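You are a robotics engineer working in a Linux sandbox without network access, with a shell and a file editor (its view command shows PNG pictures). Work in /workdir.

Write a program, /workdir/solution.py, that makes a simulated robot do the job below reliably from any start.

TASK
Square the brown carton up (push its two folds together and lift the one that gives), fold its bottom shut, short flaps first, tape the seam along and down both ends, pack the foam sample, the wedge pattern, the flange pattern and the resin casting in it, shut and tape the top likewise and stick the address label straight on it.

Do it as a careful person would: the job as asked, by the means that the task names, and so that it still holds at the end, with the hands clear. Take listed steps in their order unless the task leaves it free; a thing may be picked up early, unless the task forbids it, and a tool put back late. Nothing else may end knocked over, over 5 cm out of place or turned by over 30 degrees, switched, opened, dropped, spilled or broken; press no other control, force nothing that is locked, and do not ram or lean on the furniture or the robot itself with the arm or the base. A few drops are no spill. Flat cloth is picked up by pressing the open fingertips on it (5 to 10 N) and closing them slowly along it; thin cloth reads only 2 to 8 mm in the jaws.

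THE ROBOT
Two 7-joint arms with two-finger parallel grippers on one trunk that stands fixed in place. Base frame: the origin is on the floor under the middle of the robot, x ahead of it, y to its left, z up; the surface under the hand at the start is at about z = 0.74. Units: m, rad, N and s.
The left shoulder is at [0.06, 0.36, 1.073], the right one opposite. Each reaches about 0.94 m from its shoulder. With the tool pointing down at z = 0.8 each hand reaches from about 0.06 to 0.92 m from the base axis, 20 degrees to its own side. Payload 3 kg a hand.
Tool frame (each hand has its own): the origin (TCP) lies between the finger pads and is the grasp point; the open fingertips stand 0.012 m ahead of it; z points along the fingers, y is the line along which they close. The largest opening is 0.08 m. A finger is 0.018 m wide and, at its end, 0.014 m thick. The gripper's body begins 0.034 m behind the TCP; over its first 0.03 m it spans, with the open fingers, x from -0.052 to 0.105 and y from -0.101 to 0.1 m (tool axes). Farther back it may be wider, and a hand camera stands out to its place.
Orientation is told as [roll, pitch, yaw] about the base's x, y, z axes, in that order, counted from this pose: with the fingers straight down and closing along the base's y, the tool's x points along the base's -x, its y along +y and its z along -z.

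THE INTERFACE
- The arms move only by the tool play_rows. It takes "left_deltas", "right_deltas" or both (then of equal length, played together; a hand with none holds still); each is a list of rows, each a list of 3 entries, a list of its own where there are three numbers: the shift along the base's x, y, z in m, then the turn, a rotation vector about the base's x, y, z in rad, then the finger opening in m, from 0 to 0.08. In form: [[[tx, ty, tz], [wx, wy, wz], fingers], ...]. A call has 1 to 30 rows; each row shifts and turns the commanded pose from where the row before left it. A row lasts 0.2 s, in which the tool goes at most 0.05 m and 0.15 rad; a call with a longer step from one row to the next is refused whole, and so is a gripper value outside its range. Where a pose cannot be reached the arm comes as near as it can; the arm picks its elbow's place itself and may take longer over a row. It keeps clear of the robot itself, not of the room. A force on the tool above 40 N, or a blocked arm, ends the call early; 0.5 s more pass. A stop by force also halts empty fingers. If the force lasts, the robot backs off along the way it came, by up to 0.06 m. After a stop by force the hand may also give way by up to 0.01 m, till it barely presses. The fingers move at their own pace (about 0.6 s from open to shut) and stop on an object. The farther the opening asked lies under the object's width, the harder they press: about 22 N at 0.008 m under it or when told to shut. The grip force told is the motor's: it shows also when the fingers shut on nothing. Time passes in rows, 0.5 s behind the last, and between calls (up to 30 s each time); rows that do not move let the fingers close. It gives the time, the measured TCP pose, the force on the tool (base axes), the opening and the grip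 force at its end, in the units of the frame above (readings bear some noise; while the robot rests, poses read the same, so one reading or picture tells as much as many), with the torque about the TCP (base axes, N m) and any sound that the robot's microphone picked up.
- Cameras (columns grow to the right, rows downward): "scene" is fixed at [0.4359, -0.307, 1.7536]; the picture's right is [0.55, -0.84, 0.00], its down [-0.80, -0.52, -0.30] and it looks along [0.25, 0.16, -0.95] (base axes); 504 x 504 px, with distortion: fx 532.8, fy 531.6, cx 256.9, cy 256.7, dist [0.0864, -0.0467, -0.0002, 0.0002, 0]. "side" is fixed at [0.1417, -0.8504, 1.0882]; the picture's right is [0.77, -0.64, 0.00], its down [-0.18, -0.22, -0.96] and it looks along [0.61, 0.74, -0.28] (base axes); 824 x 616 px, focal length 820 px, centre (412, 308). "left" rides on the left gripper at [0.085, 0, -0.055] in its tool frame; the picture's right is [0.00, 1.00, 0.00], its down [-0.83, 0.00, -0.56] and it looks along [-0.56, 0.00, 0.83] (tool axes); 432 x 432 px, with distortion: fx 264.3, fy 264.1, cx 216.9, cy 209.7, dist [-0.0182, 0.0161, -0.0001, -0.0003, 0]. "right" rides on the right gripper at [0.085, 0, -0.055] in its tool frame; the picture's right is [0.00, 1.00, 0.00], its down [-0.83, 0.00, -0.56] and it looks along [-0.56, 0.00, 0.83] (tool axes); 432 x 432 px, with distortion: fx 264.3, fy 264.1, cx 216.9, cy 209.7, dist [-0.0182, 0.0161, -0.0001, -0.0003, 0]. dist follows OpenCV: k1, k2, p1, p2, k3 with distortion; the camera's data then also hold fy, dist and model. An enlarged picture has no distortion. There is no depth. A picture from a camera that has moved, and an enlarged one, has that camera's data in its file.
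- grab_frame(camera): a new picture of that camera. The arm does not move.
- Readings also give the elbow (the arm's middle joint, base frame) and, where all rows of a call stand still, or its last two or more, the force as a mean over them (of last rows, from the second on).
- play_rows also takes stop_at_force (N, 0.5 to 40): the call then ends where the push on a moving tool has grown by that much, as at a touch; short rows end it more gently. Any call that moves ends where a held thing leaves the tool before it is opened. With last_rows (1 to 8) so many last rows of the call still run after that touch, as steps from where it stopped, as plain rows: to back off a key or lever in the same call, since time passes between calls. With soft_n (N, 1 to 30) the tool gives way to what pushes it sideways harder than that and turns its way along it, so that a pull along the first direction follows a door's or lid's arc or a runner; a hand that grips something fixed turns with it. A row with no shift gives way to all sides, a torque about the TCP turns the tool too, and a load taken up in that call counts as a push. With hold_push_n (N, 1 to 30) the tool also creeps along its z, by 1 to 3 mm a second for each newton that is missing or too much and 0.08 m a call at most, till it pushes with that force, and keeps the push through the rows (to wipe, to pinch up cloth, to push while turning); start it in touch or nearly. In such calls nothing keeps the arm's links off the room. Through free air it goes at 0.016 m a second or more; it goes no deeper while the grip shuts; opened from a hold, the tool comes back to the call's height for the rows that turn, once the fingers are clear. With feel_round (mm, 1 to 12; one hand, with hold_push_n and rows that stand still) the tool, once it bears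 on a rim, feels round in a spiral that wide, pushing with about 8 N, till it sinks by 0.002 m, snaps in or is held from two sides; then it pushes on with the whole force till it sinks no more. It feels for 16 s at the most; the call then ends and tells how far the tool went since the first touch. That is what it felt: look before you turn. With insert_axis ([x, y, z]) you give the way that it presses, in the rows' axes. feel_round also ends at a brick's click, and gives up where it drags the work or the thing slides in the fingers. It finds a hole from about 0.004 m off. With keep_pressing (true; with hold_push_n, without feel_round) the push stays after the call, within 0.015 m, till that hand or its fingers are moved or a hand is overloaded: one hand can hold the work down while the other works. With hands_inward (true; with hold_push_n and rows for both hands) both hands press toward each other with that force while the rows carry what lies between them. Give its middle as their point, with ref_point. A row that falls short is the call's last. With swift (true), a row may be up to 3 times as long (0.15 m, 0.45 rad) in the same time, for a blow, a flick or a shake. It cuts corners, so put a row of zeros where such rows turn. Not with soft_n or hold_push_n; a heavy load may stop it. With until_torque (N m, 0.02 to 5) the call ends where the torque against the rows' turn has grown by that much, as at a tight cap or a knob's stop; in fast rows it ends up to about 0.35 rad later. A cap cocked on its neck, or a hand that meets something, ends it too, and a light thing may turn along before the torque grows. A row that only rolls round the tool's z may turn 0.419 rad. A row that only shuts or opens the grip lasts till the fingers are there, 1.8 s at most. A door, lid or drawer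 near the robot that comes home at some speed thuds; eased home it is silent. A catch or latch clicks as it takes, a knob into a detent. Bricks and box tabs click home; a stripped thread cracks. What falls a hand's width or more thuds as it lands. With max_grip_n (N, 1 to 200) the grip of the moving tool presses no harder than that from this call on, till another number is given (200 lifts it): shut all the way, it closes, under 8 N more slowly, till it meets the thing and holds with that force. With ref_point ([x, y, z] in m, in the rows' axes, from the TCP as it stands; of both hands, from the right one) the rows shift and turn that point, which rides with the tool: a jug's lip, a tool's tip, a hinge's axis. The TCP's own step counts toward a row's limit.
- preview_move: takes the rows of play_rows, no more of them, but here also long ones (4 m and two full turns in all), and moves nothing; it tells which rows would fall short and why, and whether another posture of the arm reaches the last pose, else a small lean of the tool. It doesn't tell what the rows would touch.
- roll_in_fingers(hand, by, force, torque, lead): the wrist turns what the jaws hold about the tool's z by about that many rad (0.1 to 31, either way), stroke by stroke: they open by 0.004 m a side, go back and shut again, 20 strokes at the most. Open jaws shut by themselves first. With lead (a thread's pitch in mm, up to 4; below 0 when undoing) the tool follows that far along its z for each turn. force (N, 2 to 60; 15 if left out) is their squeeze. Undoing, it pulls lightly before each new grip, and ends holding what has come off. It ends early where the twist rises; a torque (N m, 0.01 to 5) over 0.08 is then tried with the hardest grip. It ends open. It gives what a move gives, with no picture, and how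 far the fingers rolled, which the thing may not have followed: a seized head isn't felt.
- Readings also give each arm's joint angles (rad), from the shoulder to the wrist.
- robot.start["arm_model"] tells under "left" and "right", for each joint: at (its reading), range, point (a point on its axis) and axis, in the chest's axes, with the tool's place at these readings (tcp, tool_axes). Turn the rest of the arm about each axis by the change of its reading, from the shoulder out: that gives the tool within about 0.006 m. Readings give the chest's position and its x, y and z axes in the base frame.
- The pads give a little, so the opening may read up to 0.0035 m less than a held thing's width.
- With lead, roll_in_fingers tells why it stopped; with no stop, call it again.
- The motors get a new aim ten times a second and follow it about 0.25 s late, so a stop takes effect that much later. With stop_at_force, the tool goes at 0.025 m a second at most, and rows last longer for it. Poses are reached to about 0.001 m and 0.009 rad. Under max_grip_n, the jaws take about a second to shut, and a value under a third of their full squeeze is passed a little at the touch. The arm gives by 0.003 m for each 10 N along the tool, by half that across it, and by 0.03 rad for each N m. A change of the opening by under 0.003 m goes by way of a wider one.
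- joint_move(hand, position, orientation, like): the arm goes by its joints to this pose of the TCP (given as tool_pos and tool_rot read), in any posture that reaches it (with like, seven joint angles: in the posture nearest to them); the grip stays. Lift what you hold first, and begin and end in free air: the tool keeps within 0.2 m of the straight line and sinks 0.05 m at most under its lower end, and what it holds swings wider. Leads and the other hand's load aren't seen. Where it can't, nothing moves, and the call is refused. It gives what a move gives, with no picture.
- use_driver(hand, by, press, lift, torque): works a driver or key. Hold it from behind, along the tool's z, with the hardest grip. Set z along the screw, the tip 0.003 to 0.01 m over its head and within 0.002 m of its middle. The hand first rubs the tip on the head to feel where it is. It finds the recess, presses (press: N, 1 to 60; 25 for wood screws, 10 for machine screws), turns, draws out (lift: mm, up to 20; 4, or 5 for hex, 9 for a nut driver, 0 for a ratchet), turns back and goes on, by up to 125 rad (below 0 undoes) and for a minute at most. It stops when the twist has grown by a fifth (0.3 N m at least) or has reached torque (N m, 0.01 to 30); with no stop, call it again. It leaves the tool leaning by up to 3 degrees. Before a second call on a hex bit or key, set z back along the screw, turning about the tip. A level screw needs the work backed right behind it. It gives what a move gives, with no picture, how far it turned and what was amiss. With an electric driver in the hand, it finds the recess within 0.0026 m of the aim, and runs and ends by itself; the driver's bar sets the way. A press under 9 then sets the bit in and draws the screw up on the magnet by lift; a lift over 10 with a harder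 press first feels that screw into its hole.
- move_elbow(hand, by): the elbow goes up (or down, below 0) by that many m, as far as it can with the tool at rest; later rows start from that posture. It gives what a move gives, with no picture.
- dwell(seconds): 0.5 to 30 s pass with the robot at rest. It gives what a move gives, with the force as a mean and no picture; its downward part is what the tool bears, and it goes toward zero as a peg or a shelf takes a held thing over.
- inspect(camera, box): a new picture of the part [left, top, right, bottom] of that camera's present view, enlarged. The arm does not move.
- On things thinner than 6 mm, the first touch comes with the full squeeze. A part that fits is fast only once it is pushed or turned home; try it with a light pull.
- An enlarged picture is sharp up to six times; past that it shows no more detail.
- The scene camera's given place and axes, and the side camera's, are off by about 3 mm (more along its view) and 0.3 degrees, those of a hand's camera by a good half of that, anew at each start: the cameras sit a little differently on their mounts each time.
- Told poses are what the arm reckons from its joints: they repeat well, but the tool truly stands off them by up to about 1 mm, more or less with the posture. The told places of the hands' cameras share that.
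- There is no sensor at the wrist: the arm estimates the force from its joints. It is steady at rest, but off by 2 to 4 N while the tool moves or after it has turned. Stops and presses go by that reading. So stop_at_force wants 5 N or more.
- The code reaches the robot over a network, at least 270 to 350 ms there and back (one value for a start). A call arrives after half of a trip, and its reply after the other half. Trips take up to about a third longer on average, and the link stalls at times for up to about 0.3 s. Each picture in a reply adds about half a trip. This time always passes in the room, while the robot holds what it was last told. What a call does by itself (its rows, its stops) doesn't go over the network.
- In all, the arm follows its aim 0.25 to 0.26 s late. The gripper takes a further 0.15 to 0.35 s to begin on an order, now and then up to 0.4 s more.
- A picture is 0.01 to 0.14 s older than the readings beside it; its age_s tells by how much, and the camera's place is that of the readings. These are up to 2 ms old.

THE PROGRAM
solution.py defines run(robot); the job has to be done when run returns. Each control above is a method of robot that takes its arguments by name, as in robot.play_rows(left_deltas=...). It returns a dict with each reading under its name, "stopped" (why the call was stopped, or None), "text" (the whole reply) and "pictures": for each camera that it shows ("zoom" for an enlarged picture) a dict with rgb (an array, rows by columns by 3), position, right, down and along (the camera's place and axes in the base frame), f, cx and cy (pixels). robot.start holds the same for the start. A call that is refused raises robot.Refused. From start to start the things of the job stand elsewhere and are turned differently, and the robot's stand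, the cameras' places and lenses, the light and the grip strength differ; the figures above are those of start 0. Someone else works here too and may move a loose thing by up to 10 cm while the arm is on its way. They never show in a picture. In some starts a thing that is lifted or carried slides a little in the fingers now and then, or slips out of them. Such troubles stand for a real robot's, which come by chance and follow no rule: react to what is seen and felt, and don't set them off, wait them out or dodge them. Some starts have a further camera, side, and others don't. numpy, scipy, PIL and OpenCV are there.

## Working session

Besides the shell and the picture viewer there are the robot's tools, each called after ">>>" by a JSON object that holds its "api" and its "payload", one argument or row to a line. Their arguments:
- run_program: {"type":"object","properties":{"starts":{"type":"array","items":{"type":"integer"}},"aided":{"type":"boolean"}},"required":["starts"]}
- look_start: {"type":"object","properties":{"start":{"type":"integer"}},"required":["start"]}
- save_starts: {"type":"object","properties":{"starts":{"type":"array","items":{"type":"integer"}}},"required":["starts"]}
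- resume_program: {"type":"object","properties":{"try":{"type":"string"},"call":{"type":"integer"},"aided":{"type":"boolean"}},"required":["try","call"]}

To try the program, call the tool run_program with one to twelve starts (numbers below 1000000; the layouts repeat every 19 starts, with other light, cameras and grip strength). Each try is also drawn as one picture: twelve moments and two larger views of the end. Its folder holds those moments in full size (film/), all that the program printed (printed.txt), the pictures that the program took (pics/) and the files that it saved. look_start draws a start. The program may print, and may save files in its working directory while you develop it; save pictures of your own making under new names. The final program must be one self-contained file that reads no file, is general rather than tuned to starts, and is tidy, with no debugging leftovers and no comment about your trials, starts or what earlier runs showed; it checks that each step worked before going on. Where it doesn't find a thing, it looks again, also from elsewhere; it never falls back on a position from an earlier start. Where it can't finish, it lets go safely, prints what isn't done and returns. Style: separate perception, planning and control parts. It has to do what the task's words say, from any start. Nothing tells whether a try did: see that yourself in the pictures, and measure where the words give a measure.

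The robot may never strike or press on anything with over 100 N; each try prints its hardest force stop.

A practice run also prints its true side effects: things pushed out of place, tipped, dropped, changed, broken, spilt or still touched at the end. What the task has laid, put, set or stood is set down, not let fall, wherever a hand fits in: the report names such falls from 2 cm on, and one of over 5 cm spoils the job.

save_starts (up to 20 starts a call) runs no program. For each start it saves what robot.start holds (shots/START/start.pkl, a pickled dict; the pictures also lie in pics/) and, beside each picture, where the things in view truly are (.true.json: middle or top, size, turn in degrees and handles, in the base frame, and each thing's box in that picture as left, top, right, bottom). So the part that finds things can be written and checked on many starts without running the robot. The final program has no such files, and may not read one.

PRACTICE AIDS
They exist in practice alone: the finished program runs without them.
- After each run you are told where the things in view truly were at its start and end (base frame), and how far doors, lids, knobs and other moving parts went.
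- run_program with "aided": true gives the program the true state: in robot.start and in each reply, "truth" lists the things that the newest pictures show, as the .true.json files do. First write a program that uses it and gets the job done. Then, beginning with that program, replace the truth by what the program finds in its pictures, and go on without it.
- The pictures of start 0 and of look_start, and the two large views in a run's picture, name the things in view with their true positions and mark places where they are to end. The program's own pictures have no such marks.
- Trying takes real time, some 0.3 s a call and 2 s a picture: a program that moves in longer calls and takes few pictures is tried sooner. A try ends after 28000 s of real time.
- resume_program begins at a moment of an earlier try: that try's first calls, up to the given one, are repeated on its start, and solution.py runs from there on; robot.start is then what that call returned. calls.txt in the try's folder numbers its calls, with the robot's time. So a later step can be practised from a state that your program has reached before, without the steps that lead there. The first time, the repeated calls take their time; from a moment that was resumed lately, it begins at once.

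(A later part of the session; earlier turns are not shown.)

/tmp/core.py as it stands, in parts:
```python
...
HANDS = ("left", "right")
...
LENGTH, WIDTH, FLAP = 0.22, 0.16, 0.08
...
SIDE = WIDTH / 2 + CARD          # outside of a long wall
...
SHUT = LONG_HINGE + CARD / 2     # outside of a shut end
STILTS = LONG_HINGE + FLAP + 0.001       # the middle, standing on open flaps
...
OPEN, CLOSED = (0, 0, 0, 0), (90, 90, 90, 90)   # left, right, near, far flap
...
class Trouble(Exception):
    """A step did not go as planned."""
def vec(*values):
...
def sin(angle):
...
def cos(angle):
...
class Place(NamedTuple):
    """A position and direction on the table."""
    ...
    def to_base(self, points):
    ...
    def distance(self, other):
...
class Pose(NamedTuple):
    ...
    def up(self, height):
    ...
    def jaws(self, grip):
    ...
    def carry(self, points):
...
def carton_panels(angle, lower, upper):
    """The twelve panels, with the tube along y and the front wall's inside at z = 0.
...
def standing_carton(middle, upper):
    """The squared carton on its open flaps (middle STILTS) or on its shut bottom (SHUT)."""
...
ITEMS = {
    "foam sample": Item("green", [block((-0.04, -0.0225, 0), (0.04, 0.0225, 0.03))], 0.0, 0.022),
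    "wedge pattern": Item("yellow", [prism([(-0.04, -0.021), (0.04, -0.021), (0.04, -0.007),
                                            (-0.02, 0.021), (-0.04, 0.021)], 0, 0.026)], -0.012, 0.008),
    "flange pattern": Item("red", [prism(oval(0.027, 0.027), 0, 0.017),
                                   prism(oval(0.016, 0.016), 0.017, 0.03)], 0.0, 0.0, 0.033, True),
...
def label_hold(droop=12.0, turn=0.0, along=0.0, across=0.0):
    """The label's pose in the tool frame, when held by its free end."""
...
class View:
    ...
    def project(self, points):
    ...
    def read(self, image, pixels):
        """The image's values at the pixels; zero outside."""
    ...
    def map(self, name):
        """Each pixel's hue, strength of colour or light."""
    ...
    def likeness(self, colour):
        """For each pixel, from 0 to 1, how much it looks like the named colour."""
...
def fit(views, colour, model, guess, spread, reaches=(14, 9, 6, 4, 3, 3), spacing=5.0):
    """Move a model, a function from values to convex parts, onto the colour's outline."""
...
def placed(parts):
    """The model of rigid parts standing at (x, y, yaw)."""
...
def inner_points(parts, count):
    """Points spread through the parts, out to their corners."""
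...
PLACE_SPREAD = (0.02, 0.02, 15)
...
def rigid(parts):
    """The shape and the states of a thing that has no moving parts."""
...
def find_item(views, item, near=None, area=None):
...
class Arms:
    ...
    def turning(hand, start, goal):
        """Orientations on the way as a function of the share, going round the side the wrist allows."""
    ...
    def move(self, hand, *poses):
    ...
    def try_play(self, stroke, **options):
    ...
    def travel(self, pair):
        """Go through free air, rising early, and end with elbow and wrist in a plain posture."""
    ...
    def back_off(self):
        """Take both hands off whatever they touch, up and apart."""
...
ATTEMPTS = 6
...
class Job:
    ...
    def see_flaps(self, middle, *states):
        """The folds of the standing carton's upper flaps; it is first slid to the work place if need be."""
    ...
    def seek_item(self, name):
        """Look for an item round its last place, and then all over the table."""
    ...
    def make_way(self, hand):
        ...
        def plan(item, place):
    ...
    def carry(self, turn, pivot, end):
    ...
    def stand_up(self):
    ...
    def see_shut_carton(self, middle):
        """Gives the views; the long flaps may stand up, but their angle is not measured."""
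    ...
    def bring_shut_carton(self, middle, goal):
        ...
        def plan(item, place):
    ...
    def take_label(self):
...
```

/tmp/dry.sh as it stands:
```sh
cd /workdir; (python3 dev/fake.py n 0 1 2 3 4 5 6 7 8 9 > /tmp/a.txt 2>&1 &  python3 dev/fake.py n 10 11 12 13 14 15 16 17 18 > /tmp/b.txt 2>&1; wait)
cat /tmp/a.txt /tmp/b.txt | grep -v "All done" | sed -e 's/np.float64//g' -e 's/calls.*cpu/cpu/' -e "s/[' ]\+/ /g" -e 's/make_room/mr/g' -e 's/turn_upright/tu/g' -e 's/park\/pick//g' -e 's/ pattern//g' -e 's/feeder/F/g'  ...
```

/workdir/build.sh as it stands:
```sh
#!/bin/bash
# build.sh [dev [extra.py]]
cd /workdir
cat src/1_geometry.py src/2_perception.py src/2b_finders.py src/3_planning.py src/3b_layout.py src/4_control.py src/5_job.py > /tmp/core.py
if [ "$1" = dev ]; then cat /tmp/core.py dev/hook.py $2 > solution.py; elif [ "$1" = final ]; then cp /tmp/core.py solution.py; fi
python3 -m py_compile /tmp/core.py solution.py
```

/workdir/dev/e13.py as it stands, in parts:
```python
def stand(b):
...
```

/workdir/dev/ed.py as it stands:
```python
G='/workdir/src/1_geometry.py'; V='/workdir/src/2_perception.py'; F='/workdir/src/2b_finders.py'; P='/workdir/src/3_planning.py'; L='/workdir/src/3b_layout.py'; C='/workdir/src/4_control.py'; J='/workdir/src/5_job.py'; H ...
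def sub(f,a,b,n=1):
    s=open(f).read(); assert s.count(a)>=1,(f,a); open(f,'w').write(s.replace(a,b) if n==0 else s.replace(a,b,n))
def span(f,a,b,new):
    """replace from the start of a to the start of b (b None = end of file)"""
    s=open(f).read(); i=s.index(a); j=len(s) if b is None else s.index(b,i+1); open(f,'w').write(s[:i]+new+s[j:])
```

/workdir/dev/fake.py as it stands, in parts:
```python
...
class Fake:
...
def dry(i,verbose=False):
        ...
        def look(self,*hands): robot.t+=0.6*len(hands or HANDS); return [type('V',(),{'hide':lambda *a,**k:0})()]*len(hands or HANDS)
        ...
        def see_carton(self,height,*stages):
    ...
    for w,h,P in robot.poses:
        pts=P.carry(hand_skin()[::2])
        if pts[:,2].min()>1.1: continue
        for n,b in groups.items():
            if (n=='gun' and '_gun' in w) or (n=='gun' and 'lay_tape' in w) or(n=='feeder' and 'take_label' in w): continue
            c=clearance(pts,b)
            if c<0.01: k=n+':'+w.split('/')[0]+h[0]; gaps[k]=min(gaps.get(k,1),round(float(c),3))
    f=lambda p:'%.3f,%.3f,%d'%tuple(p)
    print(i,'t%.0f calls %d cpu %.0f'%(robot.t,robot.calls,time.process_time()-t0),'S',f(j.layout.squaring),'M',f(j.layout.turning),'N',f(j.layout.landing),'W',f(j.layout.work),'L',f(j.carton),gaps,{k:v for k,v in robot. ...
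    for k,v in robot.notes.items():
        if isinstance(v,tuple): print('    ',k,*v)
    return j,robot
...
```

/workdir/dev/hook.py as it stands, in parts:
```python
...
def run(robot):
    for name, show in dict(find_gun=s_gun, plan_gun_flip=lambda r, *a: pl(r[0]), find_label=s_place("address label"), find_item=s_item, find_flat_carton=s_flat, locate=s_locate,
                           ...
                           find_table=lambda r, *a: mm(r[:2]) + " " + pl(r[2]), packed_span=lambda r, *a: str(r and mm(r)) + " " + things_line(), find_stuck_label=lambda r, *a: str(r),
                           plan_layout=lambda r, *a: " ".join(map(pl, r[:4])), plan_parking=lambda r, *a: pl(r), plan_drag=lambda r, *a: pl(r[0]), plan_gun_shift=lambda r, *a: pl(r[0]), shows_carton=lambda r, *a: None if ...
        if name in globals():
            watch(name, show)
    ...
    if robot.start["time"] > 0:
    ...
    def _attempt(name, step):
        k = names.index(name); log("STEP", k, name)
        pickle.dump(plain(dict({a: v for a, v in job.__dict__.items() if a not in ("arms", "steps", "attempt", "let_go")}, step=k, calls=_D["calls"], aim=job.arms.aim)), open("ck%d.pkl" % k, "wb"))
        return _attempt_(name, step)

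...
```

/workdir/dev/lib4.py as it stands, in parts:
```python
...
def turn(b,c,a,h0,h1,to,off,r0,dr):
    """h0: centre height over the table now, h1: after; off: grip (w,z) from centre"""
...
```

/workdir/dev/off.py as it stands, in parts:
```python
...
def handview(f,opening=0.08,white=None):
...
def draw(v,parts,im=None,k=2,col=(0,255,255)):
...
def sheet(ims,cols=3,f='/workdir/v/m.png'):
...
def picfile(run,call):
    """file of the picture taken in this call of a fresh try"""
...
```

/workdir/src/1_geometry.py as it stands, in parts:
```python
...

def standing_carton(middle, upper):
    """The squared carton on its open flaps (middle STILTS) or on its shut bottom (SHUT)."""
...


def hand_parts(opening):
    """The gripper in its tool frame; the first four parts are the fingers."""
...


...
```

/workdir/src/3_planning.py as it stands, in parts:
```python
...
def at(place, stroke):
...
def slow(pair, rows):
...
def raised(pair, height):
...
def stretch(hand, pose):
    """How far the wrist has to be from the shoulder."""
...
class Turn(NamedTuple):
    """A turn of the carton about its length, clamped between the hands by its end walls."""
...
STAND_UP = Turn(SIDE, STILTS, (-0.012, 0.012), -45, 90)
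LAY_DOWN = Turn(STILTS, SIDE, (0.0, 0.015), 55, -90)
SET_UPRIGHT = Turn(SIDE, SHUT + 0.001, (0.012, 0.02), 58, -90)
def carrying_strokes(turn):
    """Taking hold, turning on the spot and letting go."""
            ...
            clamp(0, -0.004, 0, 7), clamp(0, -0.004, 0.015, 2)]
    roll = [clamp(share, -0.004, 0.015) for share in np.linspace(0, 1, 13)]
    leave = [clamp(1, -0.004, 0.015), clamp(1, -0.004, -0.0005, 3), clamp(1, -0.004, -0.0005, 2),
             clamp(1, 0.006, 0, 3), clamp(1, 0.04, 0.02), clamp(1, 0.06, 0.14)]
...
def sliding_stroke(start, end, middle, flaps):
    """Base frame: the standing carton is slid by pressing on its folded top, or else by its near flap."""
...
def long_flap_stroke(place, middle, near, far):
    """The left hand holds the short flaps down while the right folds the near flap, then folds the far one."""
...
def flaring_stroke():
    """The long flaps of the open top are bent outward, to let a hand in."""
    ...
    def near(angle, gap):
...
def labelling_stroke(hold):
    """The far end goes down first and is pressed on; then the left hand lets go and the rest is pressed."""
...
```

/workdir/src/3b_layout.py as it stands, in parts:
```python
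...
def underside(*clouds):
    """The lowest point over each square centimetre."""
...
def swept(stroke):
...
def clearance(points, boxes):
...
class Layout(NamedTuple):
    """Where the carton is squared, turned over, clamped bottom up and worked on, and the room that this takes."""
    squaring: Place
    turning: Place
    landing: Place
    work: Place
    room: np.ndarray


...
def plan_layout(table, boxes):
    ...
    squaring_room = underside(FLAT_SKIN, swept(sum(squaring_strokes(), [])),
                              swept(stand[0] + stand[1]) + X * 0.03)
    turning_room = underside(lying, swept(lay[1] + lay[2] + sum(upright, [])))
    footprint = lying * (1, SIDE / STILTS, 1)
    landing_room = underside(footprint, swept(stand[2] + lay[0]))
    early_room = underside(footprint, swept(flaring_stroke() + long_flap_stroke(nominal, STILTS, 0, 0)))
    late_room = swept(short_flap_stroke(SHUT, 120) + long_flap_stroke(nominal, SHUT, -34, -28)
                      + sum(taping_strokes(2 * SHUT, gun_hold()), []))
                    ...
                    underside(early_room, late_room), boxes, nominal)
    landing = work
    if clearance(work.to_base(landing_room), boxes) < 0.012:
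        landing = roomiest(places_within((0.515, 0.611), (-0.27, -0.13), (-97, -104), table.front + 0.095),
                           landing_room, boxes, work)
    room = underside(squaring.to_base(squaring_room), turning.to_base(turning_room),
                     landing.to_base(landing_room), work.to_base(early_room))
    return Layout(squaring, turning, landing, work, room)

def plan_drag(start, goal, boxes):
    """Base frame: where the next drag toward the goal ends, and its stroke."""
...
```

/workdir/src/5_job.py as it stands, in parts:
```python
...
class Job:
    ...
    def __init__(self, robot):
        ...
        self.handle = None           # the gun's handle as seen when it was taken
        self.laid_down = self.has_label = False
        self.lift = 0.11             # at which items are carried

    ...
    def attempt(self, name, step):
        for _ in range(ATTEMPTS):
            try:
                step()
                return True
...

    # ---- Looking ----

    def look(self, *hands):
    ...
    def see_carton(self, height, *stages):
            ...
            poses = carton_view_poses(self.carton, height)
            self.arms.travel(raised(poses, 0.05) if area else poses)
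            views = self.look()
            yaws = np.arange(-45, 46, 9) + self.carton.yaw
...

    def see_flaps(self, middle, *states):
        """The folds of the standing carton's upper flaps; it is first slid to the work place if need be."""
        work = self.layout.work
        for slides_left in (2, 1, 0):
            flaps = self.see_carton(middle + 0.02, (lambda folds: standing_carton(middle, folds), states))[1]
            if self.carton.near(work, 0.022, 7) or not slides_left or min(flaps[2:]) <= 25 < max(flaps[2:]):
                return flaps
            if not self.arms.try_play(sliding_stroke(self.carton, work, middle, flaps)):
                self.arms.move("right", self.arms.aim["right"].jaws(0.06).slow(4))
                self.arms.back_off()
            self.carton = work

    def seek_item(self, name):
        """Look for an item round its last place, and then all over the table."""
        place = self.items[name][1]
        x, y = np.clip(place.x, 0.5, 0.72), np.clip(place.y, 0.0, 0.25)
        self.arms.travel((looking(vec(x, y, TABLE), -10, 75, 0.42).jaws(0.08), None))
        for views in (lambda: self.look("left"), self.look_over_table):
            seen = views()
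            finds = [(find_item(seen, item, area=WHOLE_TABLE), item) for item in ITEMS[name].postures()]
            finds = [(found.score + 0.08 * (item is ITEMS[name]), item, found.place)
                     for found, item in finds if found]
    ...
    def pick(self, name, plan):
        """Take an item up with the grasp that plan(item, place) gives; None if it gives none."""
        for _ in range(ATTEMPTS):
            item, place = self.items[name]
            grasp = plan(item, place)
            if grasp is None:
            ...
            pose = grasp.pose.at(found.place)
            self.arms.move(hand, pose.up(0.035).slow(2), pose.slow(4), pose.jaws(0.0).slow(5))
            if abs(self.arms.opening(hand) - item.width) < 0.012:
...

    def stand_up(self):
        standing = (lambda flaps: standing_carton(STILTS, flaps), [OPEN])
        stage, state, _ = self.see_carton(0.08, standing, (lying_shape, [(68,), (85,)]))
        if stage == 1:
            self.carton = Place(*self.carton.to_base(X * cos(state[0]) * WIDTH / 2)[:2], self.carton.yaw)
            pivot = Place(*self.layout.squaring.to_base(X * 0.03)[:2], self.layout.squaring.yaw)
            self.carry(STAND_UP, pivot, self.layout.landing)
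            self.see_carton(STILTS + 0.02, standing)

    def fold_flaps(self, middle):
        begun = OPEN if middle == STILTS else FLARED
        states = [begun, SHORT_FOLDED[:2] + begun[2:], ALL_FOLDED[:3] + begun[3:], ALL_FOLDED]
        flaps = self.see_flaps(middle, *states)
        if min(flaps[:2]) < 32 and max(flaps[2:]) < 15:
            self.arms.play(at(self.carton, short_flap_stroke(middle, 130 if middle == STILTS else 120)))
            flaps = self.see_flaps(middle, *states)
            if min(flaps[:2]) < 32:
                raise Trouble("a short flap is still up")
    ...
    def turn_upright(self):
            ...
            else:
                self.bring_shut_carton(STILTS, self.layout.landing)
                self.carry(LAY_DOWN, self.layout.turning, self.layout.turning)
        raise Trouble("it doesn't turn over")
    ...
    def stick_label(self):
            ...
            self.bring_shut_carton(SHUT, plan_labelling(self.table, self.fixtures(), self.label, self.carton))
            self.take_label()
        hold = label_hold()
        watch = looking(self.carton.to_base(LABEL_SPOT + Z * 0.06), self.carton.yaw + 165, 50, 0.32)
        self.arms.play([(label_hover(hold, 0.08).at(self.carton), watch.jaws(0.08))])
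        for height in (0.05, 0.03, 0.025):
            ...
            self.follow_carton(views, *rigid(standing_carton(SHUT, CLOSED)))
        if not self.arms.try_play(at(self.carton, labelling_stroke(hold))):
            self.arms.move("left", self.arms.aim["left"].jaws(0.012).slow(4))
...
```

```bash
cd /workdir; sed -n '/STEP 10/,/TROUBLE/p' runs/046_start10/log.txt | cut -c1-150 | head -16; grep -E "PLAN_|make_room" runs/046_start10/log.txt | cut -c1-120 | head; echo; sed -n '/STEP 14/,$p' runs/046_start4/log.txt | grep -v "SHORT" | cut -c1-190; echo; sed -n '/STEP 7/,/STEP 8/p' runs/046_start15/log.txt | grep -v SHORT | cut -c1-190
```

```text
[191 527] STEP 10 pack the flange pattern
[192 530]   pack/travel 2  r452,-380,1178 F1,-0,-2 w80 q0.0,-0.6,-0.1,2.4,0.1,1.3,-1.1
[193 533]   pack/pick 13  l792,66,834 F-1,2,3 w57 q0.3,1.0,0.1,1.1,-0.2,0.9,-2.7
[194 533] FIND_ITEM flange None - None cpu0.0
[195 535]   pack/pick 4  l792,65,979 F-0,2,2 w57 q0.3,0.9,0.2,1.0,-0.2,1.2,-2.7
[196 541]   pack/pick/seek_item/travel 23  l674,73,1067 F0,0,3 w80 q0.6,0.7,-0.3,1.0,0.3,1.8,0.2
[197 541] FIND_ITEM flange 792,65,-1.8 d0.9,0.2,33.2 1.0 cpu0.0
[197 541] FIND_ITEM flange 786,66,-93.9 d-5.0,0.8,-58.9 1.0 cpu0.2
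[197 541] FIND_ITEM flange 789,63,65.6 d-1.8,-1.6,-79.4 0.7 cpu0.2
[197 541] FIND_ITEM flange 777,66,88.7 d-13.9,1.2,-56.3 0.65 cpu0.2
[198 548]   pack/pick 27  l792,66,832 F-1,1,1 w57 q0.3,1.0,0.1,1.1,-0.2,0.9,-2.7
[199 548] FIND_ITEM flange None - None cpu0.0
[200 550]   pack/pick 4  l792,65,979 F0,-0,0 w57 q0.3,0.9,0.2,1.0,-0.2,1.2,-2.7
[201 556]   pack/pick/seek_item/travel 23  l674,73,1066 F-1,0,2 w80 q0.6,0.7,-0.2,1.0,0.2,1.8,0.2
[202 556] FIND_ITEM flange 792,65,-1.5 d0.7,0.1,33.5 1.0 cpu0.0
[202 556] FIND_ITEM flange 786,66,-34.5 d-5.2,0.8,0.5 1.0 cpu0.2
[6 6] PLAN_LAYOUT 610,-240,-92.0 605,-210,-97.0 605,-120,-107.2 605,-120,-107.2 cpu0.4
[6 6] PLAN_DRAG 610,-240,-92.0 cpu0.1
[6 6] PLAN_PARKING 700,80,90.0 cpu0.3
[7 21]   make_room/park/pick 29  l633,-18,837 F-3,-0,-1 w60 q0.1,0.8,0.5,1.6,-0.5,0.9,-2.8
[9 26]   make_room/park/pick 11  l633,-19,773 F-2,-1,-2 w35 q0.2,0.9,0.5,1.6,-0.5,0.8,-2.8
[10 28]   make_room/park/pick 5  l633,-19,883 F-3,-1,-5 w35 q0.1,0.7,0.6,1.6,-0.4,0.9,-2.9
[11 33]   make_room/park/put_down 21  l700,80,799 F-4,-1,-3 w35 q0.3,0.8,0.1,1.6,-0.2,0.8,-1.1
[12 35]   make_room/park/put_down/feel 1  l700,79,773 F2,0,-1 w35 q0.3,0.9,0.1,1.5,-0.2,0.7,-1.1
[13 38]   make_room/park/put_down 8  l699,80,883 F2,1,-2 w60 q0.3,0.7,0.1,1.6,-0.1,0.9,-1.1
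[13 38] PLAN_PARKING 580,120,270.0 cpu0.6

[247 670] STEP 14 stick the label on
[248 672]   stick_label/see_shut_carton/see_carton/travel 2  l513,56,1101 F0,-0,-3 w80 q0.5,-0.1,0.1,2.1,0.1,1.0,-0.7 r432,-237,1101 F-1,1,-0 w80 q-0.3,-0.7,0.6,2.5,0.4,1.1,-0.7
[250 672] SEE stick_label/see_shut_carton 587,-122,-105.5 stage 0 [] score 0.92 d-0.1,0.7,0.5 h50 a89 [90. 90. 90. 90.] cpu0.1
[250 672] PLAN_LABELLING 575,-150,-100.0 cpu0.1
[251 681]   stick_label/bring_shut_carton 30  l590,-62,869 F0,1,-2 w38 q0.5,0.6,0.1,1.8,0.8,0.6,-1.8 r559,-238,868 F1,-3,-1 w38 q-0.2,0.3,0.3,2.4,1.0,0.6,-2.1
[252 683]   stick_label/bring_shut_carton 9  l590,-62,984 F-0,-0,-2 w78 q0.5,0.4,0.1,1.8,0.7,0.8,-1.6 r560,-238,983 F2,-2,0 w79 q-0.2,-0.0,0.3,2.4,0.8,0.8,-1.9
[253 686]   stick_label/bring_shut_carton/see_shut_carton/see_carton/travel 8  l484,21,1102 F2,-0,-3 w78 q0.6,-0.1,0.1,2.1,0.1,1.0,-0.4 r432,-279,1101 F0,2,-1 w79 q-0.4,-0.7,0.5,2.6,0.4,1.1,
[255 686] SEE stick_label/bring_shut_carton/see_shut_carton 576,-149,-100.6 stage 0 [] score 0.91 d0.3,0.8,0.4 h50 a89 [90. 90. 90. 90.] cpu0.1
[256 690]   stick_label/take_label 8  l719,27,979 F0,-1,-3 w30 q0.7,0.5,-0.3,1.8,-1.7,0.3,0.5
[257 690] FIND_LABEL 831,27,0.1 d-1.4,-0.2,0.1 cpu0.1
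[258 695]   stick_label/take_label 18  l780,26,831 F3,5,14 w1 q0.6,0.9,-0.3,1.4,-1.9,0.3,0.8
[259 699]   stick_label/take_label 12  l708,26,980 F1,1,-4 w0 q0.7,0.5,-0.3,1.8,-1.7,0.3,0.5
[267 710] TROUBLE a pose is out of reach
[270 712]   let_go/back_off 4  l549,-53,996 F0,-0,-2 w0 q-0.4,1.2,1.2,1.5,-2.8,-0.6,-0.1
[271 714]   let_go/back_off 4  r490,-221,1128 F0,0,0 w79 q-0.3,-0.4,0.5,2.3,0.3,1.2,-1.1
[280 726]   let_go/back_off 12  r490,-220,1189 F-0,0,-0 w79 q-0.4,-0.5,0.5,2.2,0.3,1.3,-1.1
[282 729]   let_go/back_off 3  r490,-321,1188 F-1,1,0 w79 q-0.4,-0.5,0.4,2.2,0.3,1.3,-1.3
[291 745] JM stick_label/see_shut_carton/see_carton/travel/reposture left 487,22,1101 [ 0.7 -0.1 -0.1  2.1  0.   1.  -0.5] None
[292 747] JM stick_label/see_shut_carton/see_carton/travel/reposture right 431,-276,1101 [ 0.2 -0.6  0.   2.6  0.1  1.1 -0.6] None
[294 747] SEE stick_label/see_shut_carton 576,-149,-100.5 stage 0 [] score 0.83 d0.5,0.9,0.5 h50 a89 [90. 90. 90. 90.] cpu0.2
[295 754]   stick_label 17  l547,-80,979 F-2,-1,-0 w0 q2.5,-1.4,-1.8,2.1,-0.2,0.3,-3.0 r491,-222,1099 F2,0,0 w79 q0.3,-0.3,-0.0,2.4,0.1,1.0,-0.9
[296 755]   stick_label 4  l547,-80,949 F0,-1,-2 w0 q2.5,-1.4,-1.8,2.1,-0.2,0.3,-3.0
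[297 755] LABEL_SEEN middle 534,-128,920 yaw -108.1 true 533,-129,918 254.0 cpu0.0
[298 757]   stick_label 4  l546,-74,927 F0,-1,-1 w0 q2.5,-1.4,-1.8,2.2,-0.2,0.1,-3.0
[299 757] LABEL_SEEN middle 539,-124,900 yaw -100.6 true 539,-124,897 261.0 cpu0.0
[300 760]   stick_label 4  l545,-74,921 F2,0,-2 w0 q2.5,-1.4,-1.9,2.2,-0.2,0.1,-3.0
[301 760] LABEL_SEEN middle 539,-123,893 yaw -100.7 true 538,-124,891 261.0 cpu0.0
[302 768]   stick_label 30  l547,-62,864 F0,0,-1 w12 q2.5,-1.5,-1.9,2.1,-0.3,0.1,-3.0 r536,-138,854 F-2,-1,8 w30 q0.4,0.3,0.0,2.4,0.3,0.4,-1.2
[303 776]   stick_label 30  l566,36,987 F0,1,-2 w12 q2.3,-0.9,-1.8,2.2,-0.2,0.6,-2.8 r543,-94,864 F-0,1,1 w0 q0.4,0.3,0.1,2.3,0.2,0.5,-1.1
[304 783]   stick_label 30  l565,37,987 F-2,1,-2 w12 q2.3,-0.9,-1.7,2.2,-0.2,0.6,-2.8 r540,-117,854 F-0,-0,8 w44 q0.4,0.3,0.1,2.3,0.2,0.4,-1.2
[305 787]   stick_label 17  l566,36,987 F-0,-1,-1 w12 q2.3,-0.9,-1.7,2.2,-0.2,0.6,-2.8 r531,-164,963 F-0,1,0 w44 q0.3,0.0,0.0,2.4,0.2,0.7,-1.2
[305 787] STEP 15 press the label down and check it
[306 791]   check_label/see_shut_carton/see_carton/travel 17  l488,22,1102 F0,-1,-3 w80 q1.5,-0.1,-0.8,2.1,-0.0,1.0,-0.4 r431,-277,1100 F-1,1,-1 w80 q0.2,-0.6,0.0,2.6,0.1,1.1,-0.6
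[308 791] SEE check_label/see_shut_carton 576,-148,-100.6 stage 0 [] score 0.93 d-0.3,1.4,0.4 h50 a89 [90. 90. 90. 90.] cpu0.1
[308 791] FIND_STUCK_LABEL [-0.026 -0.041  1.704] cpu0.0
[308 791] END fo -82,-12,22 y-90 t0 | we 69,-3,20 y124 t0 | fl 27,-19,22 y117 t7 | re -23,-18,23 y90 t8

[150 428] STEP 7 open the top wide
[151 431]   flare/see_flaps/see_carton/travel 2  l464,-46,1101 F2,0,-1 w80 q0.4,-0.0,0.4,2.0,0.0,1.0,-0.3 r423,-346,1100 F2,-2,-0 w80 q-0.7,-0.8,0.6,2.6,0.6,1.2,-1.2
[153 431] SEE flare/see_flaps 561,-213,-97.8 stage 0 [-2.  2.  2.  2.] score 0.92 d0.5,-2.0,-0.8 h50 a89 [ 0. -0.  1.  1.] cpu0.1
[154 440]   flare/see_flaps 30  l463,400,1139 F1,-4,-2 w80 q-0.0,-0.3,-0.1,2.2,-0.0,1.6,-0.1 r488,-170,906 F3,0,-1 w3 q-0.8,0.2,1.2,2.5,-0.2,0.6,-0.8
[155 445]   flare/see_flaps 16  l463,400,1139 F2,-4,-4 w80 q-0.0,-0.3,-0.1,2.2,-0.0,1.6,-0.1 r503,-97,1006 F3,1,0 w60 q-0.8,-0.0,1.3,2.2,0.1,0.9,-0.8
[156 448]   flare/see_flaps/see_carton/travel 11  l511,59,1100 F0,1,0 w80 q0.4,-0.1,0.2,2.1,0.1,1.0,-0.7 r423,-231,1101 F1,-1,1 w80 q-0.6,-0.8,0.7,2.5,0.6,1.2,-0.8
[158 448] SEE flare/see_flaps 582,-120,-107.4 stage 0 [-2.  2.  1.  2.] score 0.94 d0.1,-2.5,-0.4 h50 a89 [ 0. -0.  1.  1.] cpu0.1
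[159 456] MOVED flare 582,-118,-107.0 -> 589,-120,-108.0
[159 456]   flare 30  l684,-151,894 F-5,3,7 w30 q0.5,0.9,0.3,1.3,-0.3,0.6,-2.6 r464,-97,893 F7,-0,4 w0 q-1.0,-0.8,1.9,2.5,2.2,0.1,-1.0
[160 460]   flare 15  l661,-142,964 F-2,1,-0 w30 q0.4,0.8,0.4,1.3,-0.2,1.0,-2.6 r454,-283,1008 F2,1,-0 w0 q-1.9,0.5,2.4,2.9,1.4,-0.6,-1.2
[166 470] JM flare/see_flaps/see_carton/travel/reposture left 514,60,1101 [ 0.6 -0.1  0.   2.1  0.1  1.  -0.7] None
[167 477] JM flare/see_flaps/see_carton/travel/reposture right 423,-230,1101 [ 0.3 -0.6  0.   2.6  0.   1.  -0.3] None
[169 477] SEE flare/see_flaps 589,-122,-108.1 stage 0 [ -2.   1. -30. -21.] score 0.93 d-0.4,-2.3,-0.1 h50 a89 [  0.  -0. -31. -22.] cpu0.2
[169 477] STEP 8 pack the foam sample
```

```bash
cd /workdir; cat > /tmp/a.py <<'E'
exec(open('/workdir/dev/off.py').read())
r='046_start10'
v=handview(picfile(r,194),0.057); print(v.white)
w=handview(picfile(r,197)); v=handview(picfile(r,194),0.057,w.white)
it=ITEMS['flange pattern']; p=Place(0.792,0.065,0)
f=fit([v],'red',placed(it.parts),p,PLACE_SPREAD,spacing=2.5); print(f)
sheet([draw(v,placed(it.parts)(p)),cv2.resize((np.dstack([v.likeness('red')]*3)*255).astype(np.uint8),None,fx=2,fy=2)],2)
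px=v.project(p.to_base(inner_points(it.parts,10))); print(v.read(v.map('hue'),px),v.read(v.map('strength'),px),v.read(v.map('light'),px))
E
python3 /tmp/a.py
```

```text
[116.798 113.996  98.486]
Fit(values=array([ 0.792,  0.063, -1.411]), score=np.float64(0.5166666666666667), count=60)
[-117.12   -65.437 -117.075 -108.983    0.372    4.062    4.607 -114.834    4.03     2.749    2.134] [0.041 0.067 0.06  0.041 1.164 1.143 1.11  0.059 1.017 1.168 1.138] [0.666 0.531 0.899 0.631 0.092 0.093 0.09  0.831 0.085 0.092 0.096]
```

View /workdir/v/m.png

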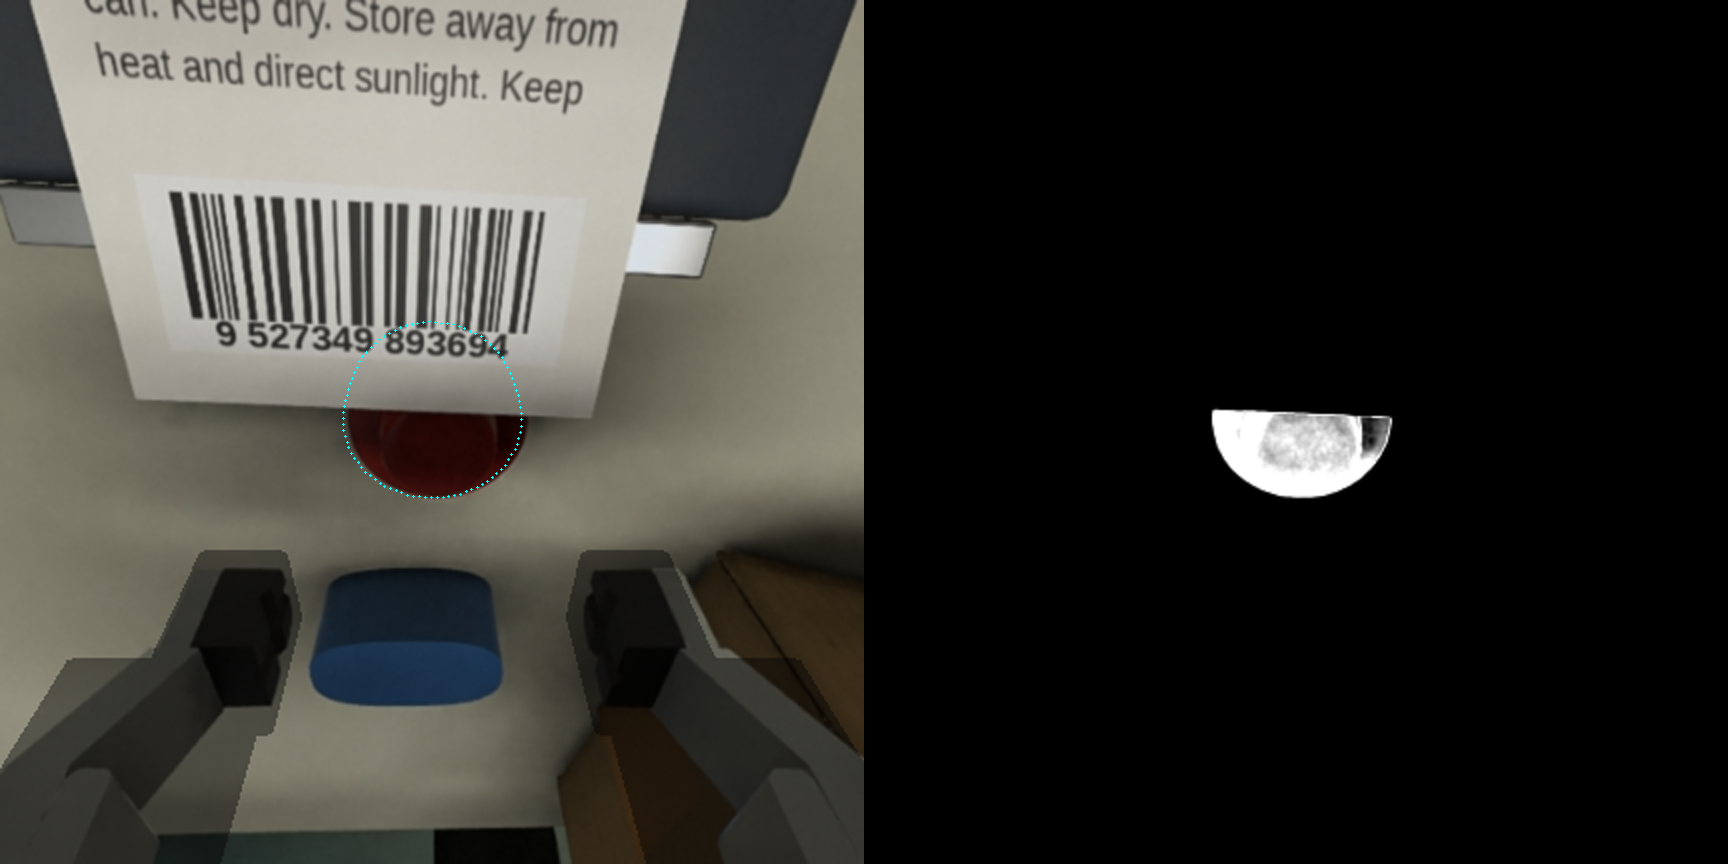

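```bash
cd /workdir; cat > /tmp/e.py <<'E'
exec(open('/workdir/dev/ed.py').read())
span(G,'def standing_carton(','def hand_parts','''def standing_carton(middle, upper, angle=90):
    """The carton on its open flaps (middle STILTS) or on its shut bottom (SHUT)."""
    lower = OPEN if middle == STILTS else CLOSED
    centre = vec(cos(angle), sin(angle), 0) * WIDTH / 2
    return [p[:, [0, 2, 1]] - centre + Z * middle for p in carton_panels(angle, lower, upper)]


''')
sub(P,'''LAY_DOWN = Turn(''','''SHIFT = Turn(STILTS, STILTS, (0.0, 0.0), 0, 0)
LAY_DOWN = Turn(''')
sub(P,"for share in np.linspace(0, 1, 13)]\n    leave","for share in np.linspace(0, 1, 13 if turn.sweep else 1)]\n    leave")
sub(L,'''    """Where the carton is squared, turned over, clamped bottom up and worked on, and the room that this takes."""
    squaring: Place
    turning: Place
    landing: Place
    work: Place
    room: np.ndarray
''','''    """Where the carton is squared, turned over and worked on, and the room that this takes."""
    squaring: Place
    turning: Place
    work: Place
    cramped: bool                # the hands have no room to begin or end a turn at the work place
    room: np.ndarray
''')
span(L,'    footprint = lying','    late_room =','''    clamping_room = swept(stand[2] + lay[0])
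    early_room = underside(lying * (1, SIDE / STILTS, 1),
                           swept(sum(carrying_strokes(SHIFT), []) + flaring_stroke()
                                 + long_flap_stroke(nominal, STILTS, 0, 0)))
''')
span(L,'    landing = work\n','def plan_drag','''    cramped = clearance(work.to_base(clamping_room), boxes) < 0.012
    room = underside(squaring.to_base(squaring_room), turning.to_base(turning_room), work.to_base(early_room),
                     (turning if cramped else work).to_base(clamping_room))
    return Layout(squaring, turning, work, cramped, room)


''')
sub(L,"swept(stand[0] + stand[1]) + X * 0.03)","swept(sum(stand, [])) + X * 0.03)")
sub(L,"swept(lay[1] + lay[2] + sum(upright, [])))","swept(sum(lay + upright, [])))")
sub(L,'''work.to_base(early_room),
                     (turning if cramped else work).to_base(clamping_room))''','''
                     work.to_base(early_room if cramped else np.vstack([early_room, clamping_room])))''')
sub(L,"turning.to_base(turning_room), \n","turning.to_base(turning_room),\n")
span(J,'    def stand_up(self):','    def fold_flaps','''    def stand_up(self):
        """The hands square the carton as they clamp it, and it stays so while it stands."""
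        work = self.layout.work
        standing = (lambda state: standing_carton(STILTS, OPEN, state[0]), [(90,), (70,)])
        for _ in range(4):
            stage, state, _ = self.see_carton(0.1, standing, (lying_shape, [(68,), (85,)]))
            if stage == 1:
                self.carton = Place(*self.carton.to_base(X * cos(state[0]) * WIDTH / 2)[:2], self.carton.yaw)
                pivot = Place(*self.layout.squaring.to_base(X * 0.03)[:2], self.layout.squaring.yaw)
                self.carry(STAND_UP, pivot, pivot if self.layout.cramped else work)
            elif abs(state[0] - 90) > 4 or not self.carton.near(work, 0.022, 7):
                self.carry(SHIFT, work, work)
            else:
                return
        raise Trouble("it doesn't stand square")

''')
sub(J,'''                self.bring_shut_carton(STILTS, self.layout.landing)
''','''                if self.layout.cramped:
                    self.bring_shut_carton(STILTS, self.layout.turning)
''')
span(J,'    def see_flaps(self','    def seek_item','''    def see_flaps(self, middle, *states):
        """The folds of the standing carton's upper flaps; it is first brought to the work place if need be."""
        work = self.layout.work
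        stages = [(lambda folds: standing_carton(middle, folds), states)]
        if middle == STILTS:
            stages.append(rigid(standing_carton(STILTS, OPEN, 70)))
        for moves_left in (2, 1, 0):
            skewed, flaps, _ = self.see_carton(middle + 0.02, *stages)
            if not skewed and (self.carton.near(work, 0.022, 7) or not moves_left):
                return flaps
            if skewed or middle == STILTS and min(flaps[2:]) <= 25:
                self.carry(SHIFT, work, work)
            elif min(flaps[2:]) <= 25 < max(flaps[2:]):
                return flaps
            else:
                if not self.arms.try_play(sliding_stroke(self.carton, work, middle, flaps)):
                    self.let_fingers_open()
                self.carton = work
        raise Trouble("the carton doesn't stay square")

''')
sub(J,'''                self.arms.move("right", self.arms.aim["right"].jaws(0.06).slow(4))
                self.arms.back_off()
        raise Trouble("can't get at''','''                self.let_fingers_open()
        raise Trouble("can't get at''')
sub(J,'''    # ---- Looking ----
''','''    def let_fingers_open(self):
        """Free the right hand from something that rests on the table."""
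        self.arms.move("right", self.arms.aim["right"].jaws(0.06).slow(4))
        self.arms.back_off()

    # ---- Looking ----
''')
span(J,'''        for _ in range(ATTEMPTS):
            item, place = self.items[name]
            grasp = plan''','''            self.arms.move(hand, pose.up(0.035).slow(2)''','''        sure = False
        for _ in range(ATTEMPTS):
            item, place = self.items[name]
            grasp = plan(item, place)
            if grasp is None:
                return None
            hand, pose = grasp.hand, grasp.pose.at(place)
            self.arms.move(hand, pose.up(self.lift + 0.02), pose.up(0.065))
            found = find_item(self.look(hand), item, place)
            if found and found.place.near(place, 0.015, 15):
                self.items[name], pose = (item, found.place), grasp.pose.at(found.place)
            elif not sure:
                self.arms.move(hand, pose.up(self.lift))
                self.make_way(hand)
                self.seek_item(name)
                sure = self.items[name][0] is item and self.items[name][1].distance(place) < 0.008
                continue
            sure = False
''')
sub(J,'''        """Take an item up with the grasp that plan(item, place) gives; None if it gives none."""''','''        """Take an item up with the grasp that plan(item, place) gives; None if it gives none.

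        Where it is hidden from close by, a second look from afar has to make sure of its place.
        """''')
sub(J,'''            self.arms.travel(raised(poses, 0.05) if area else poses)
''','''            poses = poses[0].jaws(0.0 if self.has_label else 0.08), poses[1]
            self.arms.travel(raised(poses, 0.05) if area else poses)
''')
sub(J,'''            self.take_label()
        hold = label_hold()
''','''            self.take_label()
            self.see_shut_carton(SHUT)
        hold = label_hold()
''')
sub(J,'''        if not self.arms.try_play(at(self.carton, labelling_stroke(hold))):''','''        self.has_label = False
        if not self.arms.try_play(at(self.carton, labelling_stroke(hold))):''')
sub(H,'" ".join(map(pl, r[:4]))','" ".join(map(pl, r[:3])) + " " + str(r[3])')
sub(H,'if a not in ("arms", "steps", "attempt", "let_go")}','if a != "arms" and not callable(v)}')
E
python3 /tmp/e.py; sed -i "s/'N',f(j.layout.landing),/j.layout.cramped,/; s/if 'stand_up' in w: return .*/if 'stand_up' in w: return (1,vec(68),None) if k==0 else (0,vec(90),None)/" dev/fake.py; ./build.sh; sed -n '/^def plan_layout/,/^def plan_drag/p' src/3b_layout.py; cat > /tmp/a.py <<'E'
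exec(open('/workdir/dev/off.py').read())
def worst(t,p): 
    s=at(p,sum(carrying_strokes(t),[])); return [round(max(stretch(h,pr[i]) for pr in s),3) for i,h in enumerate(HANDS)]
for p in (Place(.59,-.27,-104),Place(.56,-.30,-92),Place(.575,-.30,-92),Place(.61,-.27,-92),Place(.605,-.255,-99),Place(.605,-.12,-107)): print(p,worst(STAND_UP,p),worst(SHIFT,p))
for p in (Place(.605,-.21,-97),Place(.485,-.285,-97),Place(.605,-.12,-107)): print(p,worst(LAY_DOWN,p),worst(SET_UPRIGHT,p))
E
python3 /tmp/a.py; bash /tmp/dry.sh
```

```text
def plan_layout(table, boxes):
    stand, lay, upright = map(carrying_strokes, (STAND_UP, LAY_DOWN, SET_UPRIGHT))
    lying = skin([block((-END, -STILTS, 0), (END, STILTS, 0.01))])
    nominal = Place(0.58, -0.12, -107)

    squaring_room = underside(FLAT_SKIN, swept(sum(squaring_strokes(), [])),
                              swept(sum(stand, [])) + X * 0.03)
    turning_room = underside(lying, swept(sum(lay + upright, [])))
    clamping_room = swept(stand[2] + lay[0])
    early_room = underside(lying * (1, SIDE / STILTS, 1),
                           swept(sum(carrying_strokes(SHIFT), []) + flaring_stroke()
                                 + long_flap_stroke(nominal, STILTS, 0, 0)))
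    late_room = swept(short_flap_stroke(SHUT, 120) + long_flap_stroke(nominal, SHUT, -34, -28)
                      + sum(taping_strokes(2 * SHUT, gun_hold()), []))

    squaring = roomiest(places_within((0.485, 0.65), (-0.30, -0.18), (-85, -92, -99), table.front + 0.1),
                        squaring_room, boxes, Place(0.6, -0.24, -92))
    turning = roomiest(places_within((0.485, 0.61), (-0.315, -0.16), (-97,), table.front + 0.095),
                       turning_room, boxes, Place(0.57, -0.21, -97))
    options = [place._replace(yaw=work_yaw(place))
               for place in places_within((0.565, 0.611), (-0.135, -0.1), (0,), table.front + 0.095)]
    work = roomiest([place for place in options if far_flap_lean(place, SHUT, -28) < 0.55] or options,
                    underside(early_room, late_room), boxes, nominal)
    cramped = clearance(work.to_base(clamping_room), boxes) < 0.012
    room = underside(squaring.to_base(squaring_room), turning.to_base(turning_room),
                     work.to_base(early_room if cramped else np.vstack([early_room, clamping_room])))
    return Layout(squaring, turning, work, cramped, room)


def plan_drag(start, goal, boxes):
Place(x=0.59, y=-0.27, yaw=-104) [np.float64(0.719), np.float64(0.552)] [np.float64(0.615), np.float64(0.432)]
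Place(x=0.56, y=-0.3, yaw=-92) [np.float64(0.643), np.float64(0.611)] [np.float64(0.562), np.float64(0.494)]
Place(x=0.575, y=-0.3, yaw=-92) [np.float64(0.656), np.float64(0.624)] [np.float64(0.574), np.float64(0.507)]
Place(x=0.61, y=-0.27, yaw=-92) [np.float64(0.672), np.float64(0.64)] [np.float64(0.584), np.float64(0.521)]
Place(x=0.605, y=-0.255, yaw=-99) [np.float64(0.698), np.float64(0.588)] [np.float64(0.598), np.float64(0.468)]
Place(x=0.605, y=-0.12, yaw=-107) [np.float64(0.699), np.float64(0.491)] [np.float64(0.58), np.float64(0.384)]
Place(x=0.605, y=-0.21, yaw=-97) [np.float64(0.676), np.float64(0.588)] [np.float64(0.699), np.float64(0.609)]
Place(x=0.485, y=-0.285, yaw=-97) [np.float64(0.604), np.float64(0.522)] [np.float64(0.627), np.float64(0.537)]
Place(x=0.605, y=-0.12, yaw=-107) [np.float64(0.707), np.float64(0.499)] [np.float64(0.73), np.float64(0.525)]
0 t684 cpu 10 S 560,-210,-92 M 555,-165,-97 True W 580,-120,-107 L 575,-285,-100 {} { parked : lll }
1 t662 cpu 8 S 510,-195,-99 M 560,-180,-97 True W 580,-120,-107 L 580,-120,-107 { F:mrl : 008} { parked : ll }
2 t695 cpu 13 S 530,-240,-92 M 505,-285,-97 True W 565,-135,-107 L 530,-300,-100 { F:mrl : 009} { parked : lll }
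3 t654 cpu 12 S 605,-240,-92 M 560,-210,-97 False W 580,-120,-107 L 575,-150,-100 { F:mrl : 005} { parked : lll , grasp foam samplemr/ : (001)}
4 t642 cpu 11 S 605,-240,-92 M 575,-210,-97 False W 580,-120,-107 L 575,-150,-100 {} { parked : ll }
5 t694 cpu 9 S 560,-270,-92 M 485,-285,-97 True W 565,-120,-107 L 545,-180,-100 { F:stand_upl : 009, F:packl : 0.01} { parked : lll }
6 t687 cpu 13 S 500,-240,-92 M 500,-180,-97 True W 565,-105,-107 L 560,-180,-100 {} { parked : lll }
7 t633 cpu 11 S 605,-240,-92 M 575,-210,-97 False W 580,-120,-107 L 580,-120,-107 {} { parked : ll }
8 t638 cpu 10 S 610,-240,-92 M 605,-210,-97 False W 605,-120,-107 L 605,-120,-107 {} { parked : ll }
9 t688 cpu 12 S 515,-240,-92 M 500,-270,-97 True W 565,-120,-107 L 560,-165,-100 { F:mrl : -001} { parked : lll , grasp foam samplemr/ : (-002)}
10 t645 cpu 7 S 610,-240,-92 M 605,-210,-97 False W 605,-120,-107 L 605,-120,-107 { F:mrr : 008} { parked : lr }
11 t682 cpu 14 S 605,-240,-92 M 575,-210,-97 False W 580,-120,-107 L 560,-255,-100 {} { parked : lll }
12 t706 cpu 10 S 605,-225,-92 M 545,-210,-97 True W 580,-120,-107 L 530,-225,-100 { F:mrl : 007} { parked : ll }
13 t676 cpu 13 S 575,-270,-92 M 515,-240,-97 True W 565,-120,-107 L 565,-120,-107 {} { parked : lll }
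14 t676 cpu 10 S 610,-240,-92 M 605,-210,-97 False W 605,-120,-107 L 610,-150,-100 {} { parked : lrl , grasp wedgemr/ : (0.0)}
15 t715 cpu 17 S 605,-225,-99 M 560,-210,-97 True W 580,-120,-107 L 580,-120,-107 { F:mrl : 009} { parked : lllrl }
16 t661 cpu 7 S 610,-240,-92 M 605,-210,-97 False W 605,-120,-107 L 610,-180,-100 {} { parked : lll }
17 t671 cpu 8 S 545,-240,-92 M 485,-225,-97 True W 565,-135,-107 L 545,-225,-100 {} { parked : ll }
18 t647 cpu 8 S 560,-195,-99 M 560,-210,-97 True W 580,-120,-107 L 580,-120,-107 {} { parked : l }
```

```bash
cd /workdir; ./build.sh dev /tmp/x.py
```

```text
(no output)
```

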